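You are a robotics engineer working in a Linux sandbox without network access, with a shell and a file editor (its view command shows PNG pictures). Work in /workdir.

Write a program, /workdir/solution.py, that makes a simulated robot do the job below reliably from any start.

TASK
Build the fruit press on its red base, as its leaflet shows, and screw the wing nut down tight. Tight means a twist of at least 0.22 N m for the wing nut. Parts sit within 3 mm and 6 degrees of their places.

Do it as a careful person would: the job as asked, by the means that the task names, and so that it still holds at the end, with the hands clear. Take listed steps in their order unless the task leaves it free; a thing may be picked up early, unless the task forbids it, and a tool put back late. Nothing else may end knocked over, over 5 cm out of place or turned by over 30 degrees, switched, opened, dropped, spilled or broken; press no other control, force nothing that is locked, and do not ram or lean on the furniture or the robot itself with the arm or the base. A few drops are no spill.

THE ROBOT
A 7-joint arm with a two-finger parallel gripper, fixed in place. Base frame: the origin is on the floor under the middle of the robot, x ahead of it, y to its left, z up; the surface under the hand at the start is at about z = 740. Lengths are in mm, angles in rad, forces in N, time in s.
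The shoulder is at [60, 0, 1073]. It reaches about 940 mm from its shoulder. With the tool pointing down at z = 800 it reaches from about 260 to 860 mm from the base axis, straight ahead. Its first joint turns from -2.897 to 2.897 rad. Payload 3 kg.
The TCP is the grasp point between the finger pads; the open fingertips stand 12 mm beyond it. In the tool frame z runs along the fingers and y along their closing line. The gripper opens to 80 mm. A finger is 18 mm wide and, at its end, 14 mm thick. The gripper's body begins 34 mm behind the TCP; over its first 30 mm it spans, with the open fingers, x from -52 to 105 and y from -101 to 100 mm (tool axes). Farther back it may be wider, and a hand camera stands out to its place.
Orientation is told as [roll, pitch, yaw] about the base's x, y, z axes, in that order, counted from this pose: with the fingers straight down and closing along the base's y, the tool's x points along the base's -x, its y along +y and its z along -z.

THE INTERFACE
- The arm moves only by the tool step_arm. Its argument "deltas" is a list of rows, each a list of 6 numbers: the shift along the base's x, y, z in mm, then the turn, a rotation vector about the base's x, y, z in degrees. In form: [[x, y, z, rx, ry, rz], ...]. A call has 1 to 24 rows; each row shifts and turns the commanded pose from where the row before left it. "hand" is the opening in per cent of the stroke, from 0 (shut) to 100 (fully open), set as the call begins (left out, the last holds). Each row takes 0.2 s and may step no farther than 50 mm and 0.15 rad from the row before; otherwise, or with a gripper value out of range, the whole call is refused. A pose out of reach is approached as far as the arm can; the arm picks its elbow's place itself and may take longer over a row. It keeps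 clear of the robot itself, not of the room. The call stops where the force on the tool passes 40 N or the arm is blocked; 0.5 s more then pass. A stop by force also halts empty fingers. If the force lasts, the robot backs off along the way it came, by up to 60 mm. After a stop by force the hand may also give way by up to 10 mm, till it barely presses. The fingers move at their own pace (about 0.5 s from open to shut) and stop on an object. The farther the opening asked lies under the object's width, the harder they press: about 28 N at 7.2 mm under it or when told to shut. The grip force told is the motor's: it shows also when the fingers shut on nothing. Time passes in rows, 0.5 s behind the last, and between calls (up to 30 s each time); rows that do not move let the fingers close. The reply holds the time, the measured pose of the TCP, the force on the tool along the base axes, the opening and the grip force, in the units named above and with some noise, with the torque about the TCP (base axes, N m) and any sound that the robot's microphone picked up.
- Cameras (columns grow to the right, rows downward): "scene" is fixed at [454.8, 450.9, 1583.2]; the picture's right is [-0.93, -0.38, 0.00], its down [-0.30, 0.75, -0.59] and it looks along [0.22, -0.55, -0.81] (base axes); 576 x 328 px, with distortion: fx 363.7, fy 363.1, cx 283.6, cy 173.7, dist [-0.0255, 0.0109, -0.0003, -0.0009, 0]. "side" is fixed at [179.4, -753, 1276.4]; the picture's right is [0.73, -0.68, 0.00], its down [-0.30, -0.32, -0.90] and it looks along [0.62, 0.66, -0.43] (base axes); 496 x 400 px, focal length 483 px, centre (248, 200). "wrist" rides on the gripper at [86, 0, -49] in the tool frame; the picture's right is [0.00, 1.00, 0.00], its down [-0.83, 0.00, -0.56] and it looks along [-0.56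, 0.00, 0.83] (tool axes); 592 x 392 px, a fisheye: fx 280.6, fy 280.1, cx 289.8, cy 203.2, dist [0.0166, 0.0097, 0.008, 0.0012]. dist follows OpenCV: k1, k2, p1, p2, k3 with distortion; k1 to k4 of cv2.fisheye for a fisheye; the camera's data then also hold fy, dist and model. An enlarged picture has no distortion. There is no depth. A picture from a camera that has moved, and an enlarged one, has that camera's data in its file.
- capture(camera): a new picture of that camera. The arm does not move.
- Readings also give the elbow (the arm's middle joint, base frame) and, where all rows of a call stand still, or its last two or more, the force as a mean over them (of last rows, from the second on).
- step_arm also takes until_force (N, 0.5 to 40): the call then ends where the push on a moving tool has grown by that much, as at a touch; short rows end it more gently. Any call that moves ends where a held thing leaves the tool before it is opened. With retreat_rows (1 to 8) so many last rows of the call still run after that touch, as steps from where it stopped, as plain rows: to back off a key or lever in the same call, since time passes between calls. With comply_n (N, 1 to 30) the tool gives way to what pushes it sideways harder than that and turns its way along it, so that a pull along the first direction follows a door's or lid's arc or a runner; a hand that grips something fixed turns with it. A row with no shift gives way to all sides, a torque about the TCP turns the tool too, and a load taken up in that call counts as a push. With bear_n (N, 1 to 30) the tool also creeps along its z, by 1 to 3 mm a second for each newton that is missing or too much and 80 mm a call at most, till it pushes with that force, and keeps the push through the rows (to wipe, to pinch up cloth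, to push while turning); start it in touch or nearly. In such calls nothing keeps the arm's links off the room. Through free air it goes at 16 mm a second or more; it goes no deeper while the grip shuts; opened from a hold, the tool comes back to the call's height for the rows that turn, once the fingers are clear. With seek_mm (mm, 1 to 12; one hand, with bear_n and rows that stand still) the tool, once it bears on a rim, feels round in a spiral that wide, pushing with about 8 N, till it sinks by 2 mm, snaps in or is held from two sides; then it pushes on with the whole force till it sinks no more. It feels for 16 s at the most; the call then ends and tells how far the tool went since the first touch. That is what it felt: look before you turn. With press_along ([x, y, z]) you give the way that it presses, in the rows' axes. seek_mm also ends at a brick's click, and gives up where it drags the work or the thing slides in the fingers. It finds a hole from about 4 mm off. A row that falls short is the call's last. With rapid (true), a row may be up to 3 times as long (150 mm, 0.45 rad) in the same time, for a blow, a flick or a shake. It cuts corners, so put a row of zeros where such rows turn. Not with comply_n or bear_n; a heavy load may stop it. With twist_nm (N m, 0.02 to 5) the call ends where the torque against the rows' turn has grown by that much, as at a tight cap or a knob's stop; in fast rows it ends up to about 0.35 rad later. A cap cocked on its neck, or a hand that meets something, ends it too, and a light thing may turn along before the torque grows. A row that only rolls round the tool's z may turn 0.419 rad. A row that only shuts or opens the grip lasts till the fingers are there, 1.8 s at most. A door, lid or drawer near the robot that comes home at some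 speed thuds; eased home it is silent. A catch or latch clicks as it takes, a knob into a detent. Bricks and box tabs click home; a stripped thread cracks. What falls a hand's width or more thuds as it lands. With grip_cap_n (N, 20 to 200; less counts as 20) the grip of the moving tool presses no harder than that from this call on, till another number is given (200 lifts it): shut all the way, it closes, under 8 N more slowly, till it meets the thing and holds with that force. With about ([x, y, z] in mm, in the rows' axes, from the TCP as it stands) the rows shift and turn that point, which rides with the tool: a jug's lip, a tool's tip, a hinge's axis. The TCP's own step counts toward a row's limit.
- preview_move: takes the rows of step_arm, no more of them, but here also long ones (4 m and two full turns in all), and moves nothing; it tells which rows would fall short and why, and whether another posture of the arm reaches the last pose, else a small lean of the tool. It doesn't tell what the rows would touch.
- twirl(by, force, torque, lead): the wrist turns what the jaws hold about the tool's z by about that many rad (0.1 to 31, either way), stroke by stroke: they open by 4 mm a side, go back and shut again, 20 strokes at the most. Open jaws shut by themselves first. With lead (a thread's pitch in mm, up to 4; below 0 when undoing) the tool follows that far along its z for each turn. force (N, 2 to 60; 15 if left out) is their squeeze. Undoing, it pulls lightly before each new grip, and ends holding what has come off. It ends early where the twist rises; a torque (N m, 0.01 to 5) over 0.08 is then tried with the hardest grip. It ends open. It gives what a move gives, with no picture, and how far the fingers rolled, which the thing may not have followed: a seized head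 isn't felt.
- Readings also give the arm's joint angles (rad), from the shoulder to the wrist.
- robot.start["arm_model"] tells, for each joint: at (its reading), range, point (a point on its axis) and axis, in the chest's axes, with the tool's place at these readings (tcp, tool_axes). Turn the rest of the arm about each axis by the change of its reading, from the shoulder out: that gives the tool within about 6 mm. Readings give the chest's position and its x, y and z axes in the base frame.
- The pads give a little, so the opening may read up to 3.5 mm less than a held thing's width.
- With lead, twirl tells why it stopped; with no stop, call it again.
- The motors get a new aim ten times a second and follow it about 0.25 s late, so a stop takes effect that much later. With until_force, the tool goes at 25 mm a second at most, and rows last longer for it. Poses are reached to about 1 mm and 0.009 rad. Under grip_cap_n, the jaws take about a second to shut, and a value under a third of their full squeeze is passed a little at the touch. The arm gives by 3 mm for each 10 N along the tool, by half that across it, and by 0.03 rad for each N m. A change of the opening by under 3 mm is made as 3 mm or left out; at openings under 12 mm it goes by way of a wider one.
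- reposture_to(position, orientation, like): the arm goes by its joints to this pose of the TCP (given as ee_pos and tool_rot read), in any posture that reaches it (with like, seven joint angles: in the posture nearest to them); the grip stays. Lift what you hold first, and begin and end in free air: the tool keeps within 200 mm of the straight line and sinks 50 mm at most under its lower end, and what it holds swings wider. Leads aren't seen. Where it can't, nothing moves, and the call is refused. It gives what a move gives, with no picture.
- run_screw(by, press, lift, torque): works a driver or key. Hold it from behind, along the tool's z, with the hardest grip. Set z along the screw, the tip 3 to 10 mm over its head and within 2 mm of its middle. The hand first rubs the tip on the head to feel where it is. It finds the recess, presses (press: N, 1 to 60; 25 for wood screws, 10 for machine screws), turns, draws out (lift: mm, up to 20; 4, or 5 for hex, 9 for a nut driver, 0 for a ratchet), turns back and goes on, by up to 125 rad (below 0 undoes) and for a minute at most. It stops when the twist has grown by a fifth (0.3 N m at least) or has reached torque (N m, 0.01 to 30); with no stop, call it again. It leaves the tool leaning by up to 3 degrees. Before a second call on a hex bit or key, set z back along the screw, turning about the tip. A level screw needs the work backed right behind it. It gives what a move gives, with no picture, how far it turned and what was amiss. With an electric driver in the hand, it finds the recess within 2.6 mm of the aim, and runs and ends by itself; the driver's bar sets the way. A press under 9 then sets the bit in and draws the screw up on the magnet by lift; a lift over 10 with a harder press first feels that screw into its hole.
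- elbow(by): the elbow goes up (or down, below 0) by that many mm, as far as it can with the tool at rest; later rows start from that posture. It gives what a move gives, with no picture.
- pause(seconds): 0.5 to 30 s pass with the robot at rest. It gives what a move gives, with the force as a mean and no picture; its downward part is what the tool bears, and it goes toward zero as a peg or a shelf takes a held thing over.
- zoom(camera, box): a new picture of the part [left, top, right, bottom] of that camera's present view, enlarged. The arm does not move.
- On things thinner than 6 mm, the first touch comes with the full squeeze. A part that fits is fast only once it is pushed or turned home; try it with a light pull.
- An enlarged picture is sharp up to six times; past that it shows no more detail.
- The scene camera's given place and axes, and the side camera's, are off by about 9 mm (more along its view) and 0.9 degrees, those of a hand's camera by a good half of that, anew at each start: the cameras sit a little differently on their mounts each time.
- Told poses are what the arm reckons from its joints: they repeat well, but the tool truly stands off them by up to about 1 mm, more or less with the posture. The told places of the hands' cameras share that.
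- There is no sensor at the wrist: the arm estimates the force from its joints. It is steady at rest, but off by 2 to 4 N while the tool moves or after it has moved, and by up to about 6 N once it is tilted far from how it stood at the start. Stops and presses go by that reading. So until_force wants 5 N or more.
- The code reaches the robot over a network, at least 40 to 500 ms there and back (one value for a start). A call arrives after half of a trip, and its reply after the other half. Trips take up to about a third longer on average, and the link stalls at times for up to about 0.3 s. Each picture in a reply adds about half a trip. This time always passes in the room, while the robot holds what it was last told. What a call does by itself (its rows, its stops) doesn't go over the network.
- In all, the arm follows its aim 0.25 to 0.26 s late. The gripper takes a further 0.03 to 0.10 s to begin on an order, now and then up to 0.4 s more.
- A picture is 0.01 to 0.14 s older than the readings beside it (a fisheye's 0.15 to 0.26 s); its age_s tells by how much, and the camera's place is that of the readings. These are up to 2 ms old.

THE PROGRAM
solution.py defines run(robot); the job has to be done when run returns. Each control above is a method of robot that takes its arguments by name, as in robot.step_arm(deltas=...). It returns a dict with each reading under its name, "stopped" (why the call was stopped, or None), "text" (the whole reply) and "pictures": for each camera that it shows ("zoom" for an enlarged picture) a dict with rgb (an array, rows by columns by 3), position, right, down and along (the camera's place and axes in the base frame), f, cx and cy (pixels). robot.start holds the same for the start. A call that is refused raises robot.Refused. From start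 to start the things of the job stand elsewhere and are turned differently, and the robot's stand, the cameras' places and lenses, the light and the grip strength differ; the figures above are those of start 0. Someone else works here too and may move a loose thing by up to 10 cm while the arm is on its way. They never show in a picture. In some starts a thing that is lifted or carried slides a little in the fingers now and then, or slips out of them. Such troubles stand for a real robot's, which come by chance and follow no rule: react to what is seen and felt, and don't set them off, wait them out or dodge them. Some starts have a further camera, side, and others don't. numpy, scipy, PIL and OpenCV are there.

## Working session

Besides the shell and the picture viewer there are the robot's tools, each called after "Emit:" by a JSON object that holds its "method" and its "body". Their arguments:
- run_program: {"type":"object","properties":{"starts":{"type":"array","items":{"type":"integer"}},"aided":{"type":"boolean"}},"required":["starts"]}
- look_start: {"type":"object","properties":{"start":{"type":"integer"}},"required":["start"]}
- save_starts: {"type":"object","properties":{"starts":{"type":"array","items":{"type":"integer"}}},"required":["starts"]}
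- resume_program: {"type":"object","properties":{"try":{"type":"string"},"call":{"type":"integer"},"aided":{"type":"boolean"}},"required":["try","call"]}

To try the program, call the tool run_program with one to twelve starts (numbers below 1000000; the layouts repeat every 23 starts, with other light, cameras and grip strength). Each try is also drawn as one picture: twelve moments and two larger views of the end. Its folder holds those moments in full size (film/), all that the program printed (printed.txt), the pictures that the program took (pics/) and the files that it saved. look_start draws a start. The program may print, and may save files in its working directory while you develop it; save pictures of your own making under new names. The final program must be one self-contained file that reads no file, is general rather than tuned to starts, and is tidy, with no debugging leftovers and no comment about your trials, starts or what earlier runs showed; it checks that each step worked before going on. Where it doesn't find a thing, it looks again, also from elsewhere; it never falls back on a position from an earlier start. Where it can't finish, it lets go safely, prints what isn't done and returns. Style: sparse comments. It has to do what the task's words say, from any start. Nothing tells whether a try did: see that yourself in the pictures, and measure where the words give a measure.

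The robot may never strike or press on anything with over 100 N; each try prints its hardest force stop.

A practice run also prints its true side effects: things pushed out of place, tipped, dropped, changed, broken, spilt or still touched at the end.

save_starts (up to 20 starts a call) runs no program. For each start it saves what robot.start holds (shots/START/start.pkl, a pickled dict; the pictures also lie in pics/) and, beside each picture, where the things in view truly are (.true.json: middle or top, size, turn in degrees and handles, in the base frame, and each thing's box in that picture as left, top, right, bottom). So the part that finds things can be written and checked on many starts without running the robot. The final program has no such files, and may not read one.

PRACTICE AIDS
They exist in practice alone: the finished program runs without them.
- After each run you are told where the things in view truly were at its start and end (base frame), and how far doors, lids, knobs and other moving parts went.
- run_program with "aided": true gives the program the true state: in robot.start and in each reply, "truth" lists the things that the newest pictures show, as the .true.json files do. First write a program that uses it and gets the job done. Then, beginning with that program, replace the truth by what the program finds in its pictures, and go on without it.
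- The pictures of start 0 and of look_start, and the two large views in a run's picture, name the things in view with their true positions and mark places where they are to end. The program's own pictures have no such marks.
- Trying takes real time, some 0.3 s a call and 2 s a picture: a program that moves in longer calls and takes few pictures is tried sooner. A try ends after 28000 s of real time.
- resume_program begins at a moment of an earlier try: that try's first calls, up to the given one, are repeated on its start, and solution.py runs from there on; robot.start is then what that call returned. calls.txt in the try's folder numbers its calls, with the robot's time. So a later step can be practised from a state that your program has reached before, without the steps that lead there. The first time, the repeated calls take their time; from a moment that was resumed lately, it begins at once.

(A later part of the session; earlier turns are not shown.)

Emit:
{"method": "run_program", "body": {"starts": [41,57,38,39,50,46,48,36,43,45,37,35]}}

```text
start 41: the program ran to its end; ended at 958 s after 753 calls; force stops 0; side effects: none; picture: runs/044_start41/film.png
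truly, at the start (base frame, mm): oak stave middle [719.0, 112.0, 788.0], turned -176.0 degrees; oak stave middle [721.0, 74.0, 788.0], turned -176.0 degrees; oak stave middle [724.0, 36.0, 788.0], turned -176.0 degrees; oak stave middle [726.0, -2.0, 788.0], turned -176.0 degrees; oak stave middle [729.0, -40.0, 788.0], turned -176.0 degrees; oak stave middle [765.0, 115.0, 788.0], turned -176.0 degrees; oak stave middle [767.0, 77.0, 788.0], turned -176.0 degrees; oak stave middle [770.0, 39.0, 788.0], turned -176.0 degrees; oak stave middle [772.0, 1.0, 788.0], turned -176.0 degrees; oak stave middle [775.0, -37.0, 788.0], turned -176.0 degrees; strainer plate middle [535.0, -243.0, 748.0], turned -124.0 degrees; pressing plate middle [525.0, -141.0, 753.0], turned 92.0 degrees; pressing block middle [718.0, -276.0, 752.0], turned 169.0 degrees; pressing block middle [725.0, -357.0, 752.0], turned 148.0 degrees; thrust collar middle [651.0, -366.0, 744.0], turned -65.0 degrees; top hoop middle [515.0, 201.0, 746.0], turned -40.0 degrees
truly, at the end (base frame, mm): oak stave middle [674.0, -106.0, 812.0], turned 72.0 degrees; oak stave middle [623.0, -177.0, 812.0], turned -145.0 degrees; oak stave middle [697.0, -123.0, 812.0], turned -144.0 degrees; oak stave middle [646.0, -194.0, 812.0], turned -108.0 degrees; oak stave middle [614.0, -150.0, 812.0], turned 180.0 degrees; oak stave middle [706.0, -150.0, 812.0], turned 0.0 degrees; oak stave middle [674.0, -194.0, 812.0], turned -72.0 degrees; oak stave middle [623.0, -123.0, 812.0], turned 144.0 degrees; oak stave middle [697.0, -177.0, 812.0], turned -35.0 degrees; oak stave middle [646.0, -106.0, 812.0], turned 108.0 degrees; strainer plate middle [660.0, -150.0, 778.0], turned -130.0 degrees; pressing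 plate middle [659.0, -150.0, 799.0], turned 92.0 degrees; pressing block middle [660.0, -150.0, 824.0], turned 80.0 degrees; pressing block middle [660.0, -150.0, 848.0], turned 163.0 degrees; thrust collar middle [660.0, -149.0, 864.0], turned -48.0 degrees; top hoop middle [660.0, -150.0, 853.0], turned -71.0 degrees
The press is built and its wing nut is tight.

start 57: the program ran to its end; ended at 981 s after 782 calls; force stops 0; side effects: none; picture: runs/044_start57/film.png
truly, at the start (base frame, mm): oak stave middle [693.0, 359.0, 788.0], turned -176.0 degrees; oak stave middle [696.0, 321.0, 788.0], turned -176.0 degrees; oak stave middle [698.0, 283.0, 788.0], turned -176.0 degrees; oak stave middle [701.0, 246.0, 788.0], turned -176.0 degrees; oak stave middle [703.0, 208.0, 788.0], turned -176.0 degrees; oak stave middle [739.0, 362.0, 788.0], turned -176.0 degrees; oak stave middle [741.0, 324.0, 788.0], turned -176.0 degrees; oak stave middle [744.0, 287.0, 788.0], turned -176.0 degrees; oak stave middle [747.0, 249.0, 788.0], turned -176.0 degrees; oak stave middle [749.0, 211.0, 788.0], turned -176.0 degrees; strainer plate middle [400.0, 168.0, 748.0], turned 131.0 degrees; pressing plate middle [644.0, -326.0, 753.0], turned -52.0 degrees; pressing block middle [456.0, -37.0, 752.0], turned 133.0 degrees; pressing block middle [515.0, -137.0, 752.0], turned 158.0 degrees; thrust collar middle [706.0, -126.0, 744.0], turned -63.0 degrees; top hoop middle [488.0, 341.0, 746.0], turned -120.0 degrees
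truly, at the end (base frame, mm): oak stave middle [624.0, 6.0, 812.0], turned -72.0 degrees; oak stave middle [573.0, 77.0, 812.0], turned 144.0 degrees; oak stave middle [647.0, 77.0, 813.0], turned -144.0 degrees; oak stave middle [596.0, 94.0, 812.0], turned 109.0 degrees; oak stave middle [564.0, 50.0, 812.0], turned 180.0 degrees; oak stave middle [624.0, 94.0, 812.0], turned 72.0 degrees; oak stave middle [656.0, 50.0, 812.0], turned 0.0 degrees; oak stave middle [573.0, 23.0, 812.0], turned -144.0 degrees; oak stave middle [647.0, 23.0, 812.0], turned -36.0 degrees; oak stave middle [596.0, 6.0, 812.0], turned -108.0 degrees; strainer plate middle [609.0, 50.0, 778.0], turned 113.0 degrees; pressing plate middle [611.0, 50.0, 799.0], turned -14.0 degrees; pressing block middle [610.0, 50.0, 824.0], turned 139.0 degrees; pressing block middle [610.0, 50.0, 848.0], turned 178.0 degrees; thrust collar middle [610.0, 50.0, 864.0], turned -43.0 degrees; top hoop middle [610.0, 49.0, 854.0], turned -157.0 degrees
The press is built and its wing nut is tight.

start 38: the program ran to its end; ended at 3965 s after 1974 calls; force stops 0; side effects: none; picture: runs/044_start38/film.png
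truly, at the start (base frame, mm): oak stave middle [694.0, 349.0, 788.0], turned 170.0 degrees; oak stave middle [687.0, 311.0, 788.0], turned 170.0 degrees; oak stave middle [680.0, 274.0, 788.0], turned 170.0 degrees; oak stave middle [673.0, 237.0, 788.0], turned 170.0 degrees; oak stave middle [667.0, 199.0, 788.0], turned 170.0 degrees; oak stave middle [739.0, 341.0, 788.0], turned 170.0 degrees; oak stave middle [732.0, 303.0, 788.0], turned 170.0 degrees; oak stave middle [725.0, 266.0, 788.0], turned 170.0 degrees; oak stave middle [719.0, 229.0, 788.0], turned 170.0 degrees; oak stave middle [712.0, 191.0, 788.0], turned 170.0 degrees; strainer plate middle [487.0, 45.0, 748.0], turned -123.0 degrees; pressing plate middle [649.0, -100.0, 753.0], turned 146.0 degrees; pressing block middle [622.0, -369.0, 752.0], turned 86.0 degrees; pressing block middle [523.0, -166.0, 752.0], turned -127.0 degrees; thrust collar middle [698.0, 38.0, 744.0], turned 79.0 degrees; top hoop middle [512.0, 244.0, 746.0], turned 73.0 degrees
truly, at the end (base frame, mm): oak stave middle [624.0, 6.0, 812.0], turned -72.0 degrees; oak stave middle [573.0, 77.0, 812.0], turned 144.0 degrees; oak stave middle [647.0, 77.0, 812.0], turned -144.0 degrees; oak stave middle [596.0, 94.0, 812.0], turned 109.0 degrees; oak stave middle [564.0, 50.0, 812.0], turned -180.0 degrees; oak stave middle [624.0, 94.0, 812.0], turned 72.0 degrees; oak stave middle [656.0, 50.0, 812.0], turned 0.0 degrees; oak stave middle [573.0, 23.0, 812.0], turned -144.0 degrees; oak stave middle [648.0, 23.0, 813.0], turned -36.0 degrees; oak stave middle [596.0, 6.0, 812.0], turned -108.0 degrees; strainer plate middle [610.0, 50.0, 778.0], turned -116.0 degrees; pressing plate middle [610.0, 49.0, 799.0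], turned 178.0 degrees; pressing block middle [611.0, 50.0, 848.0], turned 166.0 degrees; pressing block middle [610.0, 50.0, 824.0], turned -108.0 degrees; thrust collar middle [610.0, 50.0, 864.0], turned -98.0 degrees; top hoop middle [610.0, 50.0, 854.0], turned 40.0 degrees
strainer: it is not where it was seen; trying again
strainer: it is not where it was seen; trying again
strainer: it is not where it was seen; trying again
top hoop: it is not where it was seen; trying again
The press is built and its wing nut is tight.

start 39: the program ran to its end; ended at 636 s after 646 calls; force stops 1, the hardest at 40 N; side effects: none; picture: runs/044_start39/film.png
truly, at the start (base frame, mm): oak stave middle [659.0, 385.0, 788.0], turned -171.0 degrees; oak stave middle [665.0, 347.0, 788.0], turned -171.0 degrees; oak stave middle [671.0, 310.0, 788.0], turned -171.0 degrees; oak stave middle [677.0, 272.0, 788.0], turned -171.0 degrees; oak stave middle [683.0, 234.0, 788.0], turned -171.0 degrees; oak stave middle [705.0, 392.0, 788.0], turned -171.0 degrees; oak stave middle [711.0, 354.0, 788.0], turned -171.0 degrees; oak stave middle [717.0, 317.0, 788.0], turned -171.0 degrees; oak stave middle [723.0, 279.0, 788.0], turned -171.0 degrees; oak stave middle [729.0, 242.0, 788.0], turned -171.0 degrees; strainer plate middle [453.0, -92.0, 748.0], turned -168.0 degrees; pressing plate middle [716.0, 110.0, 753.0], turned -129.0 degrees; pressing block middle [715.0, -193.0, 752.0], turned -168.0 degrees; pressing block middle [479.0, 139.0, 752.0], turned -72.0 degrees; thrust collar middle [652.0, -127.0, 744.0], turned -127.0 degrees; top hoop middle [482.0, 358.0, 746.0], turned 34.0 degrees
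truly, at the end (base frame, mm): oak stave middle [659.0, 385.0, 788.0], turned -171.0 degrees; oak stave middle [494.0, -30.0, 782.0], turned 176.0 degrees; oak stave middle [647.0, 177.0, 812.0], turned 36.0 degrees; oak stave middle [596.0, 106.0, 812.0], turned -108.0 degrees; oak stave middle [564.0, 150.0, 812.0], turned -180.0 degrees; oak stave middle [705.0, 392.0, 788.0], turned -171.0 degrees; oak stave middle [711.0, 354.0, 788.0], turned -171.0 degrees; oak stave middle [573.0, 123.0, 812.0], turned -144.0 degrees; oak stave middle [647.0, 123.0, 812.0], turned -36.0 degrees; oak stave middle [596.0, 194.0, 812.0], turned 108.0 degrees; strainer plate middle [611.0, 150.0, 778.0], turned -142.0 degrees; pressing plate middle [545.0, -230.0, 753.0], turned -154.0 degrees; pressing block middle [715.0, -193.0, 752.0], turned -168.0 degrees; pressing block middle [479.0, 139.0, 752.0], turned -72.0 degrees; thrust collar middle [652.0, -127.0, 744.0], turned -127.0 degrees; top hoop middle [482.0, 358.0, 746.0], turned 34.0 degrees
stave 6: the hand ran into something; trying again
stave 6: it does not go into its place; trying again
stave 6: it does not go into its place; trying again
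stave 6: it does not go into its place; trying again
stave 6: it does not go into its place; trying again
stave 6: it does not go into its place; trying again
stave 6: it does not go into its place; trying again
stave 6: it does not go into its place; trying again
stave 6: it does not go into its place; trying again
stave 6: it does not go into its place; trying again
stave 6: it does not go into its place; trying again
Stopped: stave 6 failed again and again. Not done: stave 6, stave 7, stave 8, stave 9, stave 10, pressing plate, top hoop, pressing block 1, pressing block 2, thrust collar, wing nut, tightening the wing nut

start 50: the program ran to its end; ended at 929 s after 797 calls; force stops 0; side effects: none; picture: runs/044_start50/film.png
truly, at the start (base frame, mm): oak stave middle [687.0, 435.0, 788.0], turned -177.0 degrees; oak stave middle [689.0, 397.0, 788.0], turned -177.0 degrees; oak stave middle [691.0, 359.0, 788.0], turned -177.0 degrees; oak stave middle [692.0, 321.0, 788.0], turned -177.0 degrees; oak stave middle [694.0, 283.0, 788.0], turned -177.0 degrees; oak stave middle [733.0, 437.0, 788.0], turned -177.0 degrees; oak stave middle [735.0, 399.0, 788.0], turned -177.0 degrees; oak stave middle [737.0, 361.0, 788.0], turned -177.0 degrees; oak stave middle [738.0, 323.0, 788.0], turned -177.0 degrees; oak stave middle [740.0, 285.0, 788.0], turned -177.0 degrees; strainer plate middle [429.0, 19.0, 748.0], turned 54.0 degrees; pressing plate middle [660.0, -179.0, 753.0], turned 98.0 degrees; pressing block middle [686.0, 1.0, 752.0], turned -123.0 degrees; pressing block middle [526.0, -153.0, 752.0], turned 58.0 degrees; thrust collar middle [527.0, 55.0, 744.0], turned 62.0 degrees; top hoop middle [446.0, 274.0,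 746.0], turned -31.0 degrees
truly, at the end (base frame, mm): oak stave middle [624.0, 106.0, 812.0], turned -72.0 degrees; oak stave middle [573.0, 177.0, 813.0], turned 144.0 degrees; oak stave middle [647.0, 177.0, 812.0], turned 36.0 degrees; oak stave middle [596.0, 194.0, 812.0], turned 108.0 degrees; oak stave middle [564.0, 150.0, 812.0], turned 180.0 degrees; oak stave middle [624.0, 194.0, 812.0], turned -108.0 degrees; oak stave middle [656.0, 150.0, 813.0], turned 0.0 degrees; oak stave middle [573.0, 123.0, 813.0], turned -144.0 degrees; oak stave middle [647.0, 123.0, 812.0], turned -36.0 degrees; oak stave middle [596.0, 106.0, 812.0], turned -108.0 degrees; strainer plate middle [611.0, 150.0, 778.0], turned 62.0 degrees; pressing plate middle [610.0, 150.0, 799.0], turned 127.0 degrees; pressing block middle [611.0, 149.0, 824.0], turned -92.0 degrees; pressing block middle [611.0, 150.0, 848.0], turned 88.0 degrees; thrust collar middle [610.0, 150.0, 864.0], turned 47.0 degrees; top hoop middle [609.0, 150.0, 854.0], turned -45.0 degrees
The press is built and its wing nut is tight.

start 46: the program ran to its end; ended at 1795 s after 1043 calls; force stops 0; side effects: none; picture: runs/044_start46/film.png
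truly, at the start (base frame, mm): oak stave middle [815.0, 196.0, 788.0], turned 178.0 degrees; oak stave middle [813.0, 158.0, 788.0], turned 178.0 degrees; oak stave middle [812.0, 120.0, 788.0], turned 178.0 degrees; oak stave middle [810.0, 82.0, 788.0], turned 178.0 degrees; oak stave middle [809.0, 44.0, 788.0], turned 178.0 degrees; oak stave middle [861.0, 194.0, 788.0], turned 178.0 degrees; oak stave middle [859.0, 156.0, 788.0], turned 178.0 degrees; oak stave middle [858.0, 118.0, 788.0], turned 178.0 degrees; oak stave middle [856.0, 80.0, 788.0], turned 178.0 degrees; oak stave middle [855.0, 42.0, 788.0], turned 178.0 degrees; strainer plate middle [650.0, -193.0, 748.0], turned 86.0 degrees; pressing plate middle [857.0, -177.0, 753.0], turned 155.0 degrees; pressing block middle [656.0, -312.0, 752.0], turned 166.0 degrees; pressing block middle [689.0, -455.0, 752.0], turned -137.0 degrees; thrust collar middle [796.0, -443.0, 744.0], turned -31.0 degrees; top hoop middle [622.0, -3.0, 746.0], turned 141.0 degrees
truly, at the end (base frame, mm): oak stave middle [774.0, -144.0, 812.0], turned -72.0 degrees; oak stave middle [723.0, -127.0, 813.0], turned -144.0 degrees; oak stave middle [797.0, -72.0, 812.0], turned -144.0 degrees; oak stave middle [746.0, -144.0, 813.0], turned -108.0 degrees; oak stave middle [714.0, -100.0, 812.0], turned -180.0 degrees; oak stave middle [806.0, -99.0, 812.0], turned -180.0 degrees; oak stave middle [774.0, -56.0, 812.0], turned 72.0 degrees; oak stave middle [723.0, -73.0, 812.0], turned 144.0 degrees; oak stave middle [797.0, -127.0, 812.0], turned -36.0 degrees; oak stave middle [746.0, -56.0, 812.0], turned 108.0 degrees; strainer plate middle [760.0, -100.0, 778.0], turned 70.0 degrees; pressing plate middle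 [760.0, -100.0, 799.0], turned 132.0 degrees; pressing block middle [760.0, -100.0, 824.0], turned 177.0 degrees; pressing block middle [760.0, -100.0, 848.0], turned 151.0 degrees; thrust collar middle [760.0, -101.0, 864.0], turned 117.0 degrees; top hoop middle [760.0, -99.0, 854.0], turned 145.0 degrees
stave 7: it does not show in its place; trying again
top hoop: it slipped out of the fingers; trying again
top hoop: it slipped out of the fingers; trying again
pressing block 1: it slipped out of the fingers; trying again
pressing block 2: it slipped out of the fingers; trying again
The press is built and its wing nut is tight.

start 48: the program ran to its end; ended at 915 s after 820 calls; force stops 0; side effects: none; picture: runs/044_start48/film.png
truly, at the start (base frame, mm): oak stave middle [769.0, 215.0, 788.0], turned 171.0 degrees; oak stave middle [764.0, 178.0, 788.0], turned 171.0 degrees; oak stave middle [758.0, 140.0, 788.0], turned 171.0 degrees; oak stave middle [752.0, 103.0, 788.0], turned 171.0 degrees; oak stave middle [746.0, 65.0, 788.0], turned 171.0 degrees; oak stave middle [815.0, 208.0, 788.0], turned 171.0 degrees; oak stave middle [809.0, 171.0, 788.0], turned 171.0 degrees; oak stave middle [803.0, 133.0, 788.0], turned 171.0 degrees; oak stave middle [798.0, 96.0, 788.0], turned 171.0 degrees; oak stave middle [792.0, 58.0, 788.0], turned 171.0 degrees; strainer plate middle [599.0, -480.0, 748.0], turned -137.0 degrees; pressing plate middle [814.0, -367.0, 753.0], turned 135.0 degrees; pressing block middle [669.0, -273.0, 752.0], turned 72.0 degrees; pressing block middle [634.0, -380.0, 752.0], turned -107.0 degrees; thrust collar middle [580.0, -130.0, 744.0], turned -160.0 degrees; top hoop middle [587.0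, -10.0, 746.0], turned -174.0 degrees
truly, at the end (base frame, mm): oak stave middle [725.0, -56.0, 812.0], turned 72.0 degrees; oak stave middle [673.0, -127.0, 812.0], turned -144.0 degrees; oak stave middle [747.0, -73.0, 812.0], turned -144.0 degrees; oak stave middle [696.0, -144.0, 812.0], turned -108.0 degrees; oak stave middle [664.0, -100.0, 812.0], turned 180.0 degrees; oak stave middle [756.0, -100.0, 812.0], turned 0.0 degrees; oak stave middle [724.0, -144.0, 812.0], turned -72.0 degrees; oak stave middle [673.0, -73.0, 813.0], turned 144.0 degrees; oak stave middle [747.0, -126.0, 812.0], turned -36.0 degrees; oak stave middle [696.0, -56.0, 812.0], turned 108.0 degrees; strainer plate middle [710.0, -100.0, 778.0], turned -90.0 degrees; pressing plate middle [710.0, -99.0, 799.0], turned -24.0 degrees; pressing block middle [710.0, -100.0, 824.0], turned 108.0 degrees; pressing block middle [710.0, -100.0, 848.0], turned -86.0 degrees; thrust collar middle [710.0, -100.0, 864.0], turned -172.0 degrees; top hoop middle [710.0, -99.0, 854.0], turned 177.0 degrees
stave 10: it slipped out of the fingers; trying again
The press is built and its wing nut is tight.

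start 36: the program ran to its end; ended at 1275 s after 974 calls; force stops 0; side effects: none; picture: runs/044_start36/film.png
truly, at the start (base frame, mm): oak stave middle [687.0, 148.0, 788.0], turned 174.0 degrees; oak stave middle [684.0, 111.0, 788.0], turned 174.0 degrees; oak stave middle [680.0, 73.0, 788.0], turned 174.0 degrees; oak stave middle [676.0, 35.0, 788.0], turned 174.0 degrees; oak stave middle [672.0, -3.0, 788.0], turned 174.0 degrees; oak stave middle [733.0, 144.0, 788.0], turned 174.0 degrees; oak stave middle [729.0, 106.0, 788.0], turned 174.0 degrees; oak stave middle [725.0, 68.0, 788.0], turned 174.0 degrees; oak stave middle [722.0, 30.0, 788.0], turned 174.0 degrees; oak stave middle [718.0, -7.0, 788.0], turned 174.0 degrees; strainer plate middle [566.0, -280.0, 748.0], turned 3.0 degrees; pressing plate middle [712.0, -249.0, 753.0], turned -91.0 degrees; pressing block middle [465.0, -99.0, 752.0], turned 120.0 degrees; pressing block middle [738.0, -490.0, 752.0], turned 175.0 degrees; thrust collar middle [660.0, -387.0, 744.0], turned 109.0 degrees; top hoop middle [507.0, 111.0, 746.0], turned -32.0 degrees
truly, at the end (base frame, mm): oak stave middle [624.0, -56.0, 812.0], turned 72.0 degrees; oak stave middle [573.0, -127.0, 812.0], turned -144.0 degrees; oak stave middle [647.0, -72.0, 812.0], turned -144.0 degrees; oak stave middle [596.0, -144.0, 812.0], turned -108.0 degrees; oak stave middle [564.0, -100.0, 812.0], turned -180.0 degrees; oak stave middle [656.0, -100.0, 812.0], turned -180.0 degrees; oak stave middle [624.0, -143.0, 812.0], turned 109.0 degrees; oak stave middle [573.0, -73.0, 812.0], turned 144.0 degrees; oak stave middle [647.0, -127.0, 812.0], turned -36.0 degrees; oak stave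 middle [596.0, -56.0, 812.0], turned 108.0 degrees; strainer plate middle [611.0, -99.0, 778.0], turned 18.0 degrees; pressing plate middle [611.0, -100.0, 799.0], turned -86.0 degrees; pressing block middle [610.0, -99.0, 824.0], turned 124.0 degrees; pressing block middle [610.0, -100.0, 848.0], turned 7.0 degrees; thrust collar middle [610.0, -100.0, 864.0], turned 129.0 degrees; top hoop middle [610.0, -100.0, 853.0], turned -57.0 degrees
stave 9: it slipped out of the fingers; trying again
stave 9: the fingers did not shut on it; trying again
stave 9: it is not where it was seen; trying again
stave 9: it is not where it was seen; trying again
stave 10: the hand touched something on its way down; trying again
The press is built and its wing nut is tight.

start 43: the program ran to its end; ended at 1052 s after 742 calls; force stops 0; side effects: none; picture: runs/044_start43/film.png
truly, at the start (base frame, mm): oak stave middle [758.0, 370.0, 788.0], turned 174.0 degrees; oak stave middle [754.0, 332.0, 788.0], turned 174.0 degrees; oak stave middle [750.0, 294.0, 788.0], turned 174.0 degrees; oak stave middle [746.0, 257.0, 788.0], turned 174.0 degrees; oak stave middle [742.0, 219.0, 788.0], turned 174.0 degrees; oak stave middle [804.0, 365.0, 788.0], turned 174.0 degrees; oak stave middle [800.0, 327.0, 788.0], turned 174.0 degrees; oak stave middle [796.0, 289.0, 788.0], turned 174.0 degrees; oak stave middle [792.0, 252.0, 788.0], turned 174.0 degrees; oak stave middle [788.0, 214.0, 788.0], turned 174.0 degrees; strainer plate middle [771.0, -322.0, 748.0], turned 55.0 degrees; pressing plate middle [806.0, -96.0, 753.0], turned -165.0 degrees; pressing block middle [684.0, -84.0, 752.0], turned 15.0 degrees; pressing block middle [649.0,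 -162.0, 752.0], turned 102.0 degrees; thrust collar middle [627.0, -247.0, 744.0], turned 71.0 degrees; top hoop middle [550.0, 271.0, 746.0], turned -34.0 degrees
truly, at the end (base frame, mm): oak stave middle [724.0, 7.0, 812.0], turned -72.0 degrees; oak stave middle [673.0, 77.0, 812.0], turned 144.0 degrees; oak stave middle [747.0, 77.0, 812.0], turned -144.0 degrees; oak stave middle [696.0, 94.0, 812.0], turned 108.0 degrees; oak stave middle [664.0, 50.0, 812.0], turned -180.0 degrees; oak stave middle [724.0, 94.0, 812.0], turned 72.0 degrees; oak stave middle [756.0, 50.0, 812.0], turned 0.0 degrees; oak stave middle [673.0, 23.0, 812.0], turned -144.0 degrees; oak stave middle [747.0, 24.0, 812.0], turned -36.0 degrees; oak stave middle [696.0, 6.0, 812.0], turned -108.0 degrees; strainer plate middle [711.0, 51.0, 778.0], turned 87.0 degrees; pressing plate middle [710.0, 50.0, 799.0], turned -160.0 degrees; pressing block middle [711.0, 50.0, 824.0], turned -25.0 degrees; pressing block middle [711.0, 50.0, 848.0], turned 120.0 degrees; thrust collar middle [710.0, 50.0, 864.0], turned 106.0 degrees; top hoop middle [710.0, 50.0, 853.0], turned -59.0 degrees
The press is built and its wing nut is tight.

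start 45: the program ran to its end; ended at 923 s after 796 calls; force stops 0; side effects: none; picture: runs/044_start45/film.png
truly, at the start (base frame, mm): oak stave middle [653.0, 212.0, 788.0], turned -163.0 degrees; oak stave middle [664.0, 176.0, 788.0], turned -163.0 degrees; oak stave middle [675.0, 140.0, 788.0], turned -163.0 degrees; oak stave middle [686.0, 103.0, 788.0], turned -163.0 degrees; oak stave middle [698.0, 67.0, 788.0], turned -163.0 degrees; oak stave middle [697.0, 226.0, 788.0], turned -163.0 degrees; oak stave middle [708.0, 189.0, 788.0], turned -163.0 degrees; oak stave middle [719.0, 153.0, 788.0], turned -163.0 degrees; oak stave middle [730.0, 117.0, 788.0], turned -163.0 degrees; oak stave middle [742.0, 80.0, 788.0], turned -163.0 degrees; strainer plate middle [710.0, -68.0, 748.0], turned -2.0 degrees; pressing plate middle [457.0, -321.0, 753.0], turned -160.0 degrees; pressing block middle [428.0, -128.0, 752.0], turned 10.0 degrees; pressing block middle [587.0, -265.0, 752.0], turned -10.0 degrees; thrust collar middle [720.0, -169.0, 744.0], turned 1.0 degrees; top hoop middle [471.0, 221.0, 746.0], turned 84.0 degrees
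truly, at the end (base frame, mm): oak stave middle [624.0, -94.0, 812.0], turned -72.0 degrees; oak stave middle [573.0, -77.0, 812.0], turned -144.0 degrees; oak stave middle [647.0, -77.0, 812.0], turned -36.0 degrees; oak stave middle [596.0, -6.0, 812.0], turned 108.0 degrees; oak stave middle [564.0, -50.0, 812.0], turned 180.0 degrees; oak stave middle [624.0, -6.0, 812.0], turned 72.0 degrees; oak stave middle [656.0, -50.0, 812.0], turned 0.0 degrees; oak stave middle [573.0, -23.0, 812.0], turned 144.0 degrees; oak stave middle [647.0, -23.0, 812.0], turned -144.0 degrees; oak stave middle [596.0, -94.0, 812.0], turned -108.0 degrees; strainer plate middle [610.0, -50.0, 778.0], turned 5.0 degrees; pressing plate middle [610.0, -51.0, 799.0], turned -120.0 degrees; pressing block middle [610.0, -51.0, 824.0], turned 20.0 degrees; pressing block middle [611.0, -50.0, 848.0], turned -10.0 degrees; thrust collar middle [611.0, -50.0, 864.0], turned 10.0 degrees; top hoop middle [610.0, -51.0, 853.0], turned 49.0 degrees
pressing block 2: it slipped out of the fingers; trying again
The press is built and its wing nut is tight.

start 37: the program ran to its end; ended at 1094 s after 767 calls; force stops 0; side effects: none; picture: runs/044_start37/film.png
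truly, at the start (base frame, mm): oak stave middle [794.0, 165.0, 788.0], turned 178.0 degrees; oak stave middle [793.0, 127.0, 788.0], turned 178.0 degrees; oak stave middle [792.0, 89.0, 788.0], turned 178.0 degrees; oak stave middle [790.0, 51.0, 788.0], turned 178.0 degrees; oak stave middle [789.0, 13.0, 788.0], turned 178.0 degrees; oak stave middle [840.0, 163.0, 788.0], turned 178.0 degrees; oak stave middle [839.0, 125.0, 788.0], turned 178.0 degrees; oak stave middle [838.0, 87.0, 788.0], turned 178.0 degrees; oak stave middle [836.0, 49.0, 788.0], turned 178.0 degrees; oak stave middle [835.0, 11.0, 788.0], turned 178.0 degrees; strainer plate middle [632.0, 5.0, 748.0], turned 84.0 degrees; pressing plate middle [622.0, -191.0, 753.0], turned -37.0 degrees; pressing block middle [588.0, -85.0, 752.0], turned 65.0 degrees; pressing block middle [486.0, -172.0, 752.0], turned -141.0 degrees; thrust collar middle [644.0, -333.0, 744.0], turned 126.0 degrees; top hoop middle [651.0, 298.0, 746.0], turned -120.0 degrees
truly, at the end (base frame, mm): oak stave middle [724.0, -56.0, 812.0], turned 72.0 degrees; oak stave middle [673.0, -127.0, 812.0], turned -144.0 degrees; oak stave middle [747.0, -73.0, 812.0], turned -144.0 degrees; oak stave middle [696.0, -144.0, 812.0], turned -107.0 degrees; oak stave middle [664.0, -100.0, 812.0], turned 180.0 degrees; oak stave middle [756.0, -100.0, 812.0], turned 0.0 degrees; oak stave middle [724.0, -143.0, 812.0], turned -72.0 degrees; oak stave middle [673.0, -73.0, 812.0], turned 144.0 degrees; oak stave middle [747.0, -127.0, 812.0], turned -36.0 degrees; oak stave middle [696.0, -56.0, 812.0], turned 107.0 degrees; strainer plate middle [710.0, -100.0, 778.0], turned 120.0 degrees; pressing plate middle [710.0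, -99.0, 799.0], turned -61.0 degrees; pressing block middle [710.0, -100.0, 824.0], turned 71.0 degrees; pressing block middle [710.0, -99.0, 848.0], turned -130.0 degrees; thrust collar middle [710.0, -99.0, 864.0], turned 147.0 degrees; top hoop middle [709.0, -100.0, 853.0], turned -162.0 degrees
strainer: it is not where it was seen; trying again
The press is built and its wing nut is tight.

start 35: the program ran to its end; ended at 916 s after 729 calls; force stops 0; side effects: none; picture: runs/044_start35/film.png
truly, at the start (base frame, mm): oak stave middle [724.0, 168.0, 788.0], turned -168.0 degrees; oak stave middle [731.0, 131.0, 788.0], turned -168.0 degrees; oak stave middle [739.0, 93.0, 788.0], turned -168.0 degrees; oak stave middle [746.0, 56.0, 788.0], turned -168.0 degrees; oak stave middle [754.0, 19.0, 788.0], turned -168.0 degrees; oak stave middle [769.0, 177.0, 788.0], turned -168.0 degrees; oak stave middle [776.0, 140.0, 788.0], turned -168.0 degrees; oak stave middle [784.0, 102.0, 788.0], turned -168.0 degrees; oak stave middle [792.0, 65.0, 788.0], turned -168.0 degrees; oak stave middle [799.0, 28.0, 788.0], turned -168.0 degrees; strainer plate middle [444.0, -74.0, 748.0], turned 47.0 degrees; pressing plate middle [592.0, -238.0, 753.0], turned 121.0 degrees; pressing block middle [706.0, -290.0, 752.0], turned 5.0 degrees; pressing block middle [414.0, -309.0, 752.0], turned -170.0 degrees; thrust collar middle [689.0, -174.0, 744.0], turned 148.0 degrees; top hoop middle [558.0, 331.0, 746.0], turned -26.0 degrees
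truly, at the end (base frame, mm): oak stave middle [622.0, 27.0, 812.0], turned 145.0 degrees; oak stave middle [623.0, -27.0, 812.0], turned -144.0 degrees; oak stave middle [646.0, 43.0, 812.0], turned 108.0 degrees; oak stave middle [646.0, -44.0, 812.0], turned -108.0 degrees; oak stave middle [614.0, 0.0, 812.0], turned 0.0 degrees; oak stave middle [674.0, 43.0, 813.0], turned 72.0 degrees; oak stave middle [706.0, 0.0, 812.0], turned 0.0 degrees; oak stave middle [674.0, -44.0, 813.0], turned -72.0 degrees; oak stave middle [697.0, 27.0, 812.0], turned -144.0 degrees; oak stave middle [697.0, -27.0, 812.0], turned -36.0 degrees; strainer plate middle [660.0, 0.0, 778.0], turned 54.0 degrees; pressing plate middle [659.0, 0.0, 799.0], turned 150.0 degrees; pressing block middle [660.0, 0.0, 824.0], turned 35.0 degrees; pressing block middle [660.0, 0.0, 848.0], turned -126.0 degrees; thrust collar middle [660.0, -1.0, 864.0], turned 177.0 degrees; top hoop middle [660.0, -1.0, 854.0], turned -60.0 degrees
The press is built and its wing nut is tight.
```

```bash
cd /workdir; grep -v preview runs/044_start39/log.txt | cut -c1-220 | sed -n '10,80p'
```

```text
[9 39] calibrated [610.08 149.93 739.52   0.     8.38   3.28  -9.15   0.16  -0.16   0.72] 0.8653560830860534 8
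[17 68] stock [('hoop', [482.0, 357.5], 0.97), ('plate', [716.2, 110.1], 0.92), ('strainer', [453.2, -91.8], 0.84), ('block', [480.2, 140.7], 0.96), ('block', [716.6, -194.3], 0.94), ('collar', [652.7, -126.5], 0.95), ('
[18 82] rack [693.42 312.91 739.52] 0.15628860499511116 0.7384543
[18 82] grip pressing plate 18.9 [ -5.     0.   -28.12] 0.3 [720.57 112.58 767.64] [0.52 0.3  0.  ] 46 1.94
[18 82] grip pressing plate 0.1 [  0.   0. -26.] 0.0 [716.24 110.09 765.52] [-0.  0.  0.] 46 9.18
[19 89] last look pressing plate [-0.2   0.02] 0.65 0.91
[19 89] drawn out [ 0.56 -0.21]
[19 89] set down [ 545.12 -230.08  764.9 ] [-0.44  0.    0.  ] 0.0
[20 105] held pressing plate [-0.06  0.    0.27] 0.1 deg 0.92
[20 105] down at 0.4690398139498484 [ 545.21 -229.76  739.52]
[20 105] grip pressing block 0.0 [  0.   0. -19.] 0.0 [480.16 140.66 758.52] [0.26 0.   0.  ] 64 16.44
[20 105] grip strainer 0.0 [  0.   0. -18.] 0.0 [453.17 -91.78 757.52] [-0.19  0.    0.  ] 38 20.0
[21 116] last look strainer [-0.53 -0.25] 0.9 0.87
[22 130] held strainer [-0.3   0.    0.47] 0.4 deg 0.79
[22 130] release [610.4 150.1 868. ] 51.3 of 50.6
[23 142] seat strainer 0.71
[23 142] stave [682.53 234.25 745.22] [0.16 0.   0.  ] pocket 3.14 0.0
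[24 145] last look [0.61 0.   0.  ] 0.97
[25 156] held stave [0.22 0.   0.24] 0.1 deg 0.86
[25 156] release [564.  149.6 856.7] 9.5 of 9.9
[26 167] seat stave 0.89
[26 167] stave [676.61 271.79 745.22] [0.16 0.   0.  ] pocket 4.4 1.26
[27 172] last look [ 0.77 -0.04  0.  ] 1.0
[28 184] held stave [ 0.72  0.   -0.19] -0.5 deg 0.97
[28 184] release [595.7 105.3 856.1] 10.2 of 10.4
[29 195] seat stave 0.87
[29 195] stave [727.97 241.41 745.22] [0.16 0.   0.  ] pocket 1.89 -1.26
[30 202] last look [0.95 0.1  0.  ] 0.97
[31 214] held stave [-0.8   0.    0.29] 0.4 deg 0.95
[31 214] touched 5.4 of 13.4 [0 0]
[32 223] held stave [0.03 0.   0.11] -0.0 deg 0.98
[32 223] release [595.4 193.1 856.1] 9.8 of 9.3
[33 233] seat stave 0.94
[33 233] stave [722.05 278.95 745.22] [0.16 0.   0.  ] pocket 5.65 2.51
[34 238] last look [0.59 0.13 0.  ] 0.94
[35 252] held stave [0.02 0.   0.44] 0.2 deg 0.97
[35 252] release [647.6 123.1 856.2] 9.7 of 9.5
[36 262] seat stave 0.8
[36 262] stave [670.7  309.33 745.22] [0.16 0.   0.  ] pocket 0.63 3.77
[37 270] last look [0.87 0.26 0.  ] 0.97
[38 287] held stave [-0.01  0.    0.14] -0.1 deg 0.92
[38 287] release [647.1 177.4 856.6] 9.4 of 9.8
[39 297] seat stave 0.88
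[39 297] stave [716.14 316.49 745.22] [0.16 0.   0.  ] pocket 3.77 0.63
[40 305] last look [ 0.99 -0.12  0.  ] 0.65
[41 317] held stave [0.08 0.   0.4 ] 0.0 deg 0.94
[41 317] release [573.4 123.  867.6] 4.0 of 4.4
[41 317]   ! 323.6 [573.5 122.8 867.2] ['stopped in row 1: the force on the tool passed its limit at 40 N (the readings are from af']
[41 317] MISSED stave 6 the hand ran into something
[41 317] stave [664.78 346.86 745.22] [0.16 0.   0.  ] pocket 3.77 0.63
[42 331] last look [0.72 0.32 0.  ] 0.97
[43 342] held stave [0.55 0.   0.13] -0.5 deg 0.93
[43 342] MISSED stave 6 it does not go into its place
[43 342] set down [495.1  -30.08 827.27] [-0.07 -0.01  0.  ] 0.0
[44 352] held stave [-0.55  0.    0.97] -1.0 deg 1.00
[44 352] down at 0.6964743614940971 [495.15 -30.17 739.12]
[44 352] stave [495.15 -30.17 739.52] [-0.07  0.    0.  ] pocket 3.77 0.63
[45 362] last look [-0.76  0.71  0.  ] 1.0
[46 373] held stave [ 0.26  0.   -0.07] -1.0 deg 0.99
[46 373] MISSED stave 6 it does not go into its place
[46 373] set down [495.1  -30.08 827.57] [-0.07 -0.02  0.  ] 0.0
[47 382] held stave [-0.29  0.    0.91] -1.0 deg 1.00
[47 382] down at 0.7370147810963772 [495.45 -30.13 739.12]
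[47 382] stave [495.45 -30.13 739.52] [-0.07  0.    0.  ] pocket 3.77 0.63
[48 392] last look [-0.94  0.59  0.  ] 1.0
[49 404] held stave [-0.1   0.    0.92] -0.3 deg 1.00
[49 404] MISSED stave 6 it does not go into its place
[49 404] set down [495.1  -30.08 826.38] [-0.07 -0.01  0.  ] 0.0
[50 413] held stave [0.28 0.   0.68] -1.2 deg 1.00
[50 413] down at 1.2010399196400385 [496.14 -30.14 739.12]
[50 413] stave [496.14 -30.14 739.52] [-0.07  0.    0.  ] pocket 3.77 0.63
```

```bash
cd /workdir; ls; wc -l src/*; cat build.py
```

```text
build.py
dev
mont.py
pics
runs
shots
solution.py
src
src_v1
src_v2a
src_v3
start0
   70 src/a_head.py
  205 src/b_view.py
  300 src/c_parts.py
  165 src/d_arm.py
  334 src/e_bench.py
  582 src/f_job.py
   38 src/z_dbg.py
 1694 total
import glob, sys, re
a = sys.argv[1:]
final = 'final' in a
parts = [open(f).read().strip('\n') for f in sorted(glob.glob('/workdir/src/*.py')) if not (final and 'z_dbg' in f)]
text = '\n\n\n'.join(parts) + '\n'
if final: text = ''.join(l for l in text.splitlines(True) if not l.rstrip().endswith('#dbg'))
if 'resume' in a:
    run, step = a[a.index('resume') + 1:][:2]
    name, clock, state = [l.strip().split('|') for l in open(f'/workdir/runs/{run}/states.txt') if l.startswith(step + '|')][0]
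    calls = [l.split() for l in open(f'/workdir/runs/{run}/calls.txt') if l[0].isdigit()]
    print('resume', run, 'call', min(calls, key=lambda c: abs(float(c[1]) - float(clock))), clock)
    text += 'RESUME = %r\n' % state
for f in a:
    if f.endswith('.py'): text += open(f).read()
open('/workdir/solution.py', 'w').write(text); compile(text, 'solution.py', 'exec'); print(len(text.splitlines()), 'lines')
```

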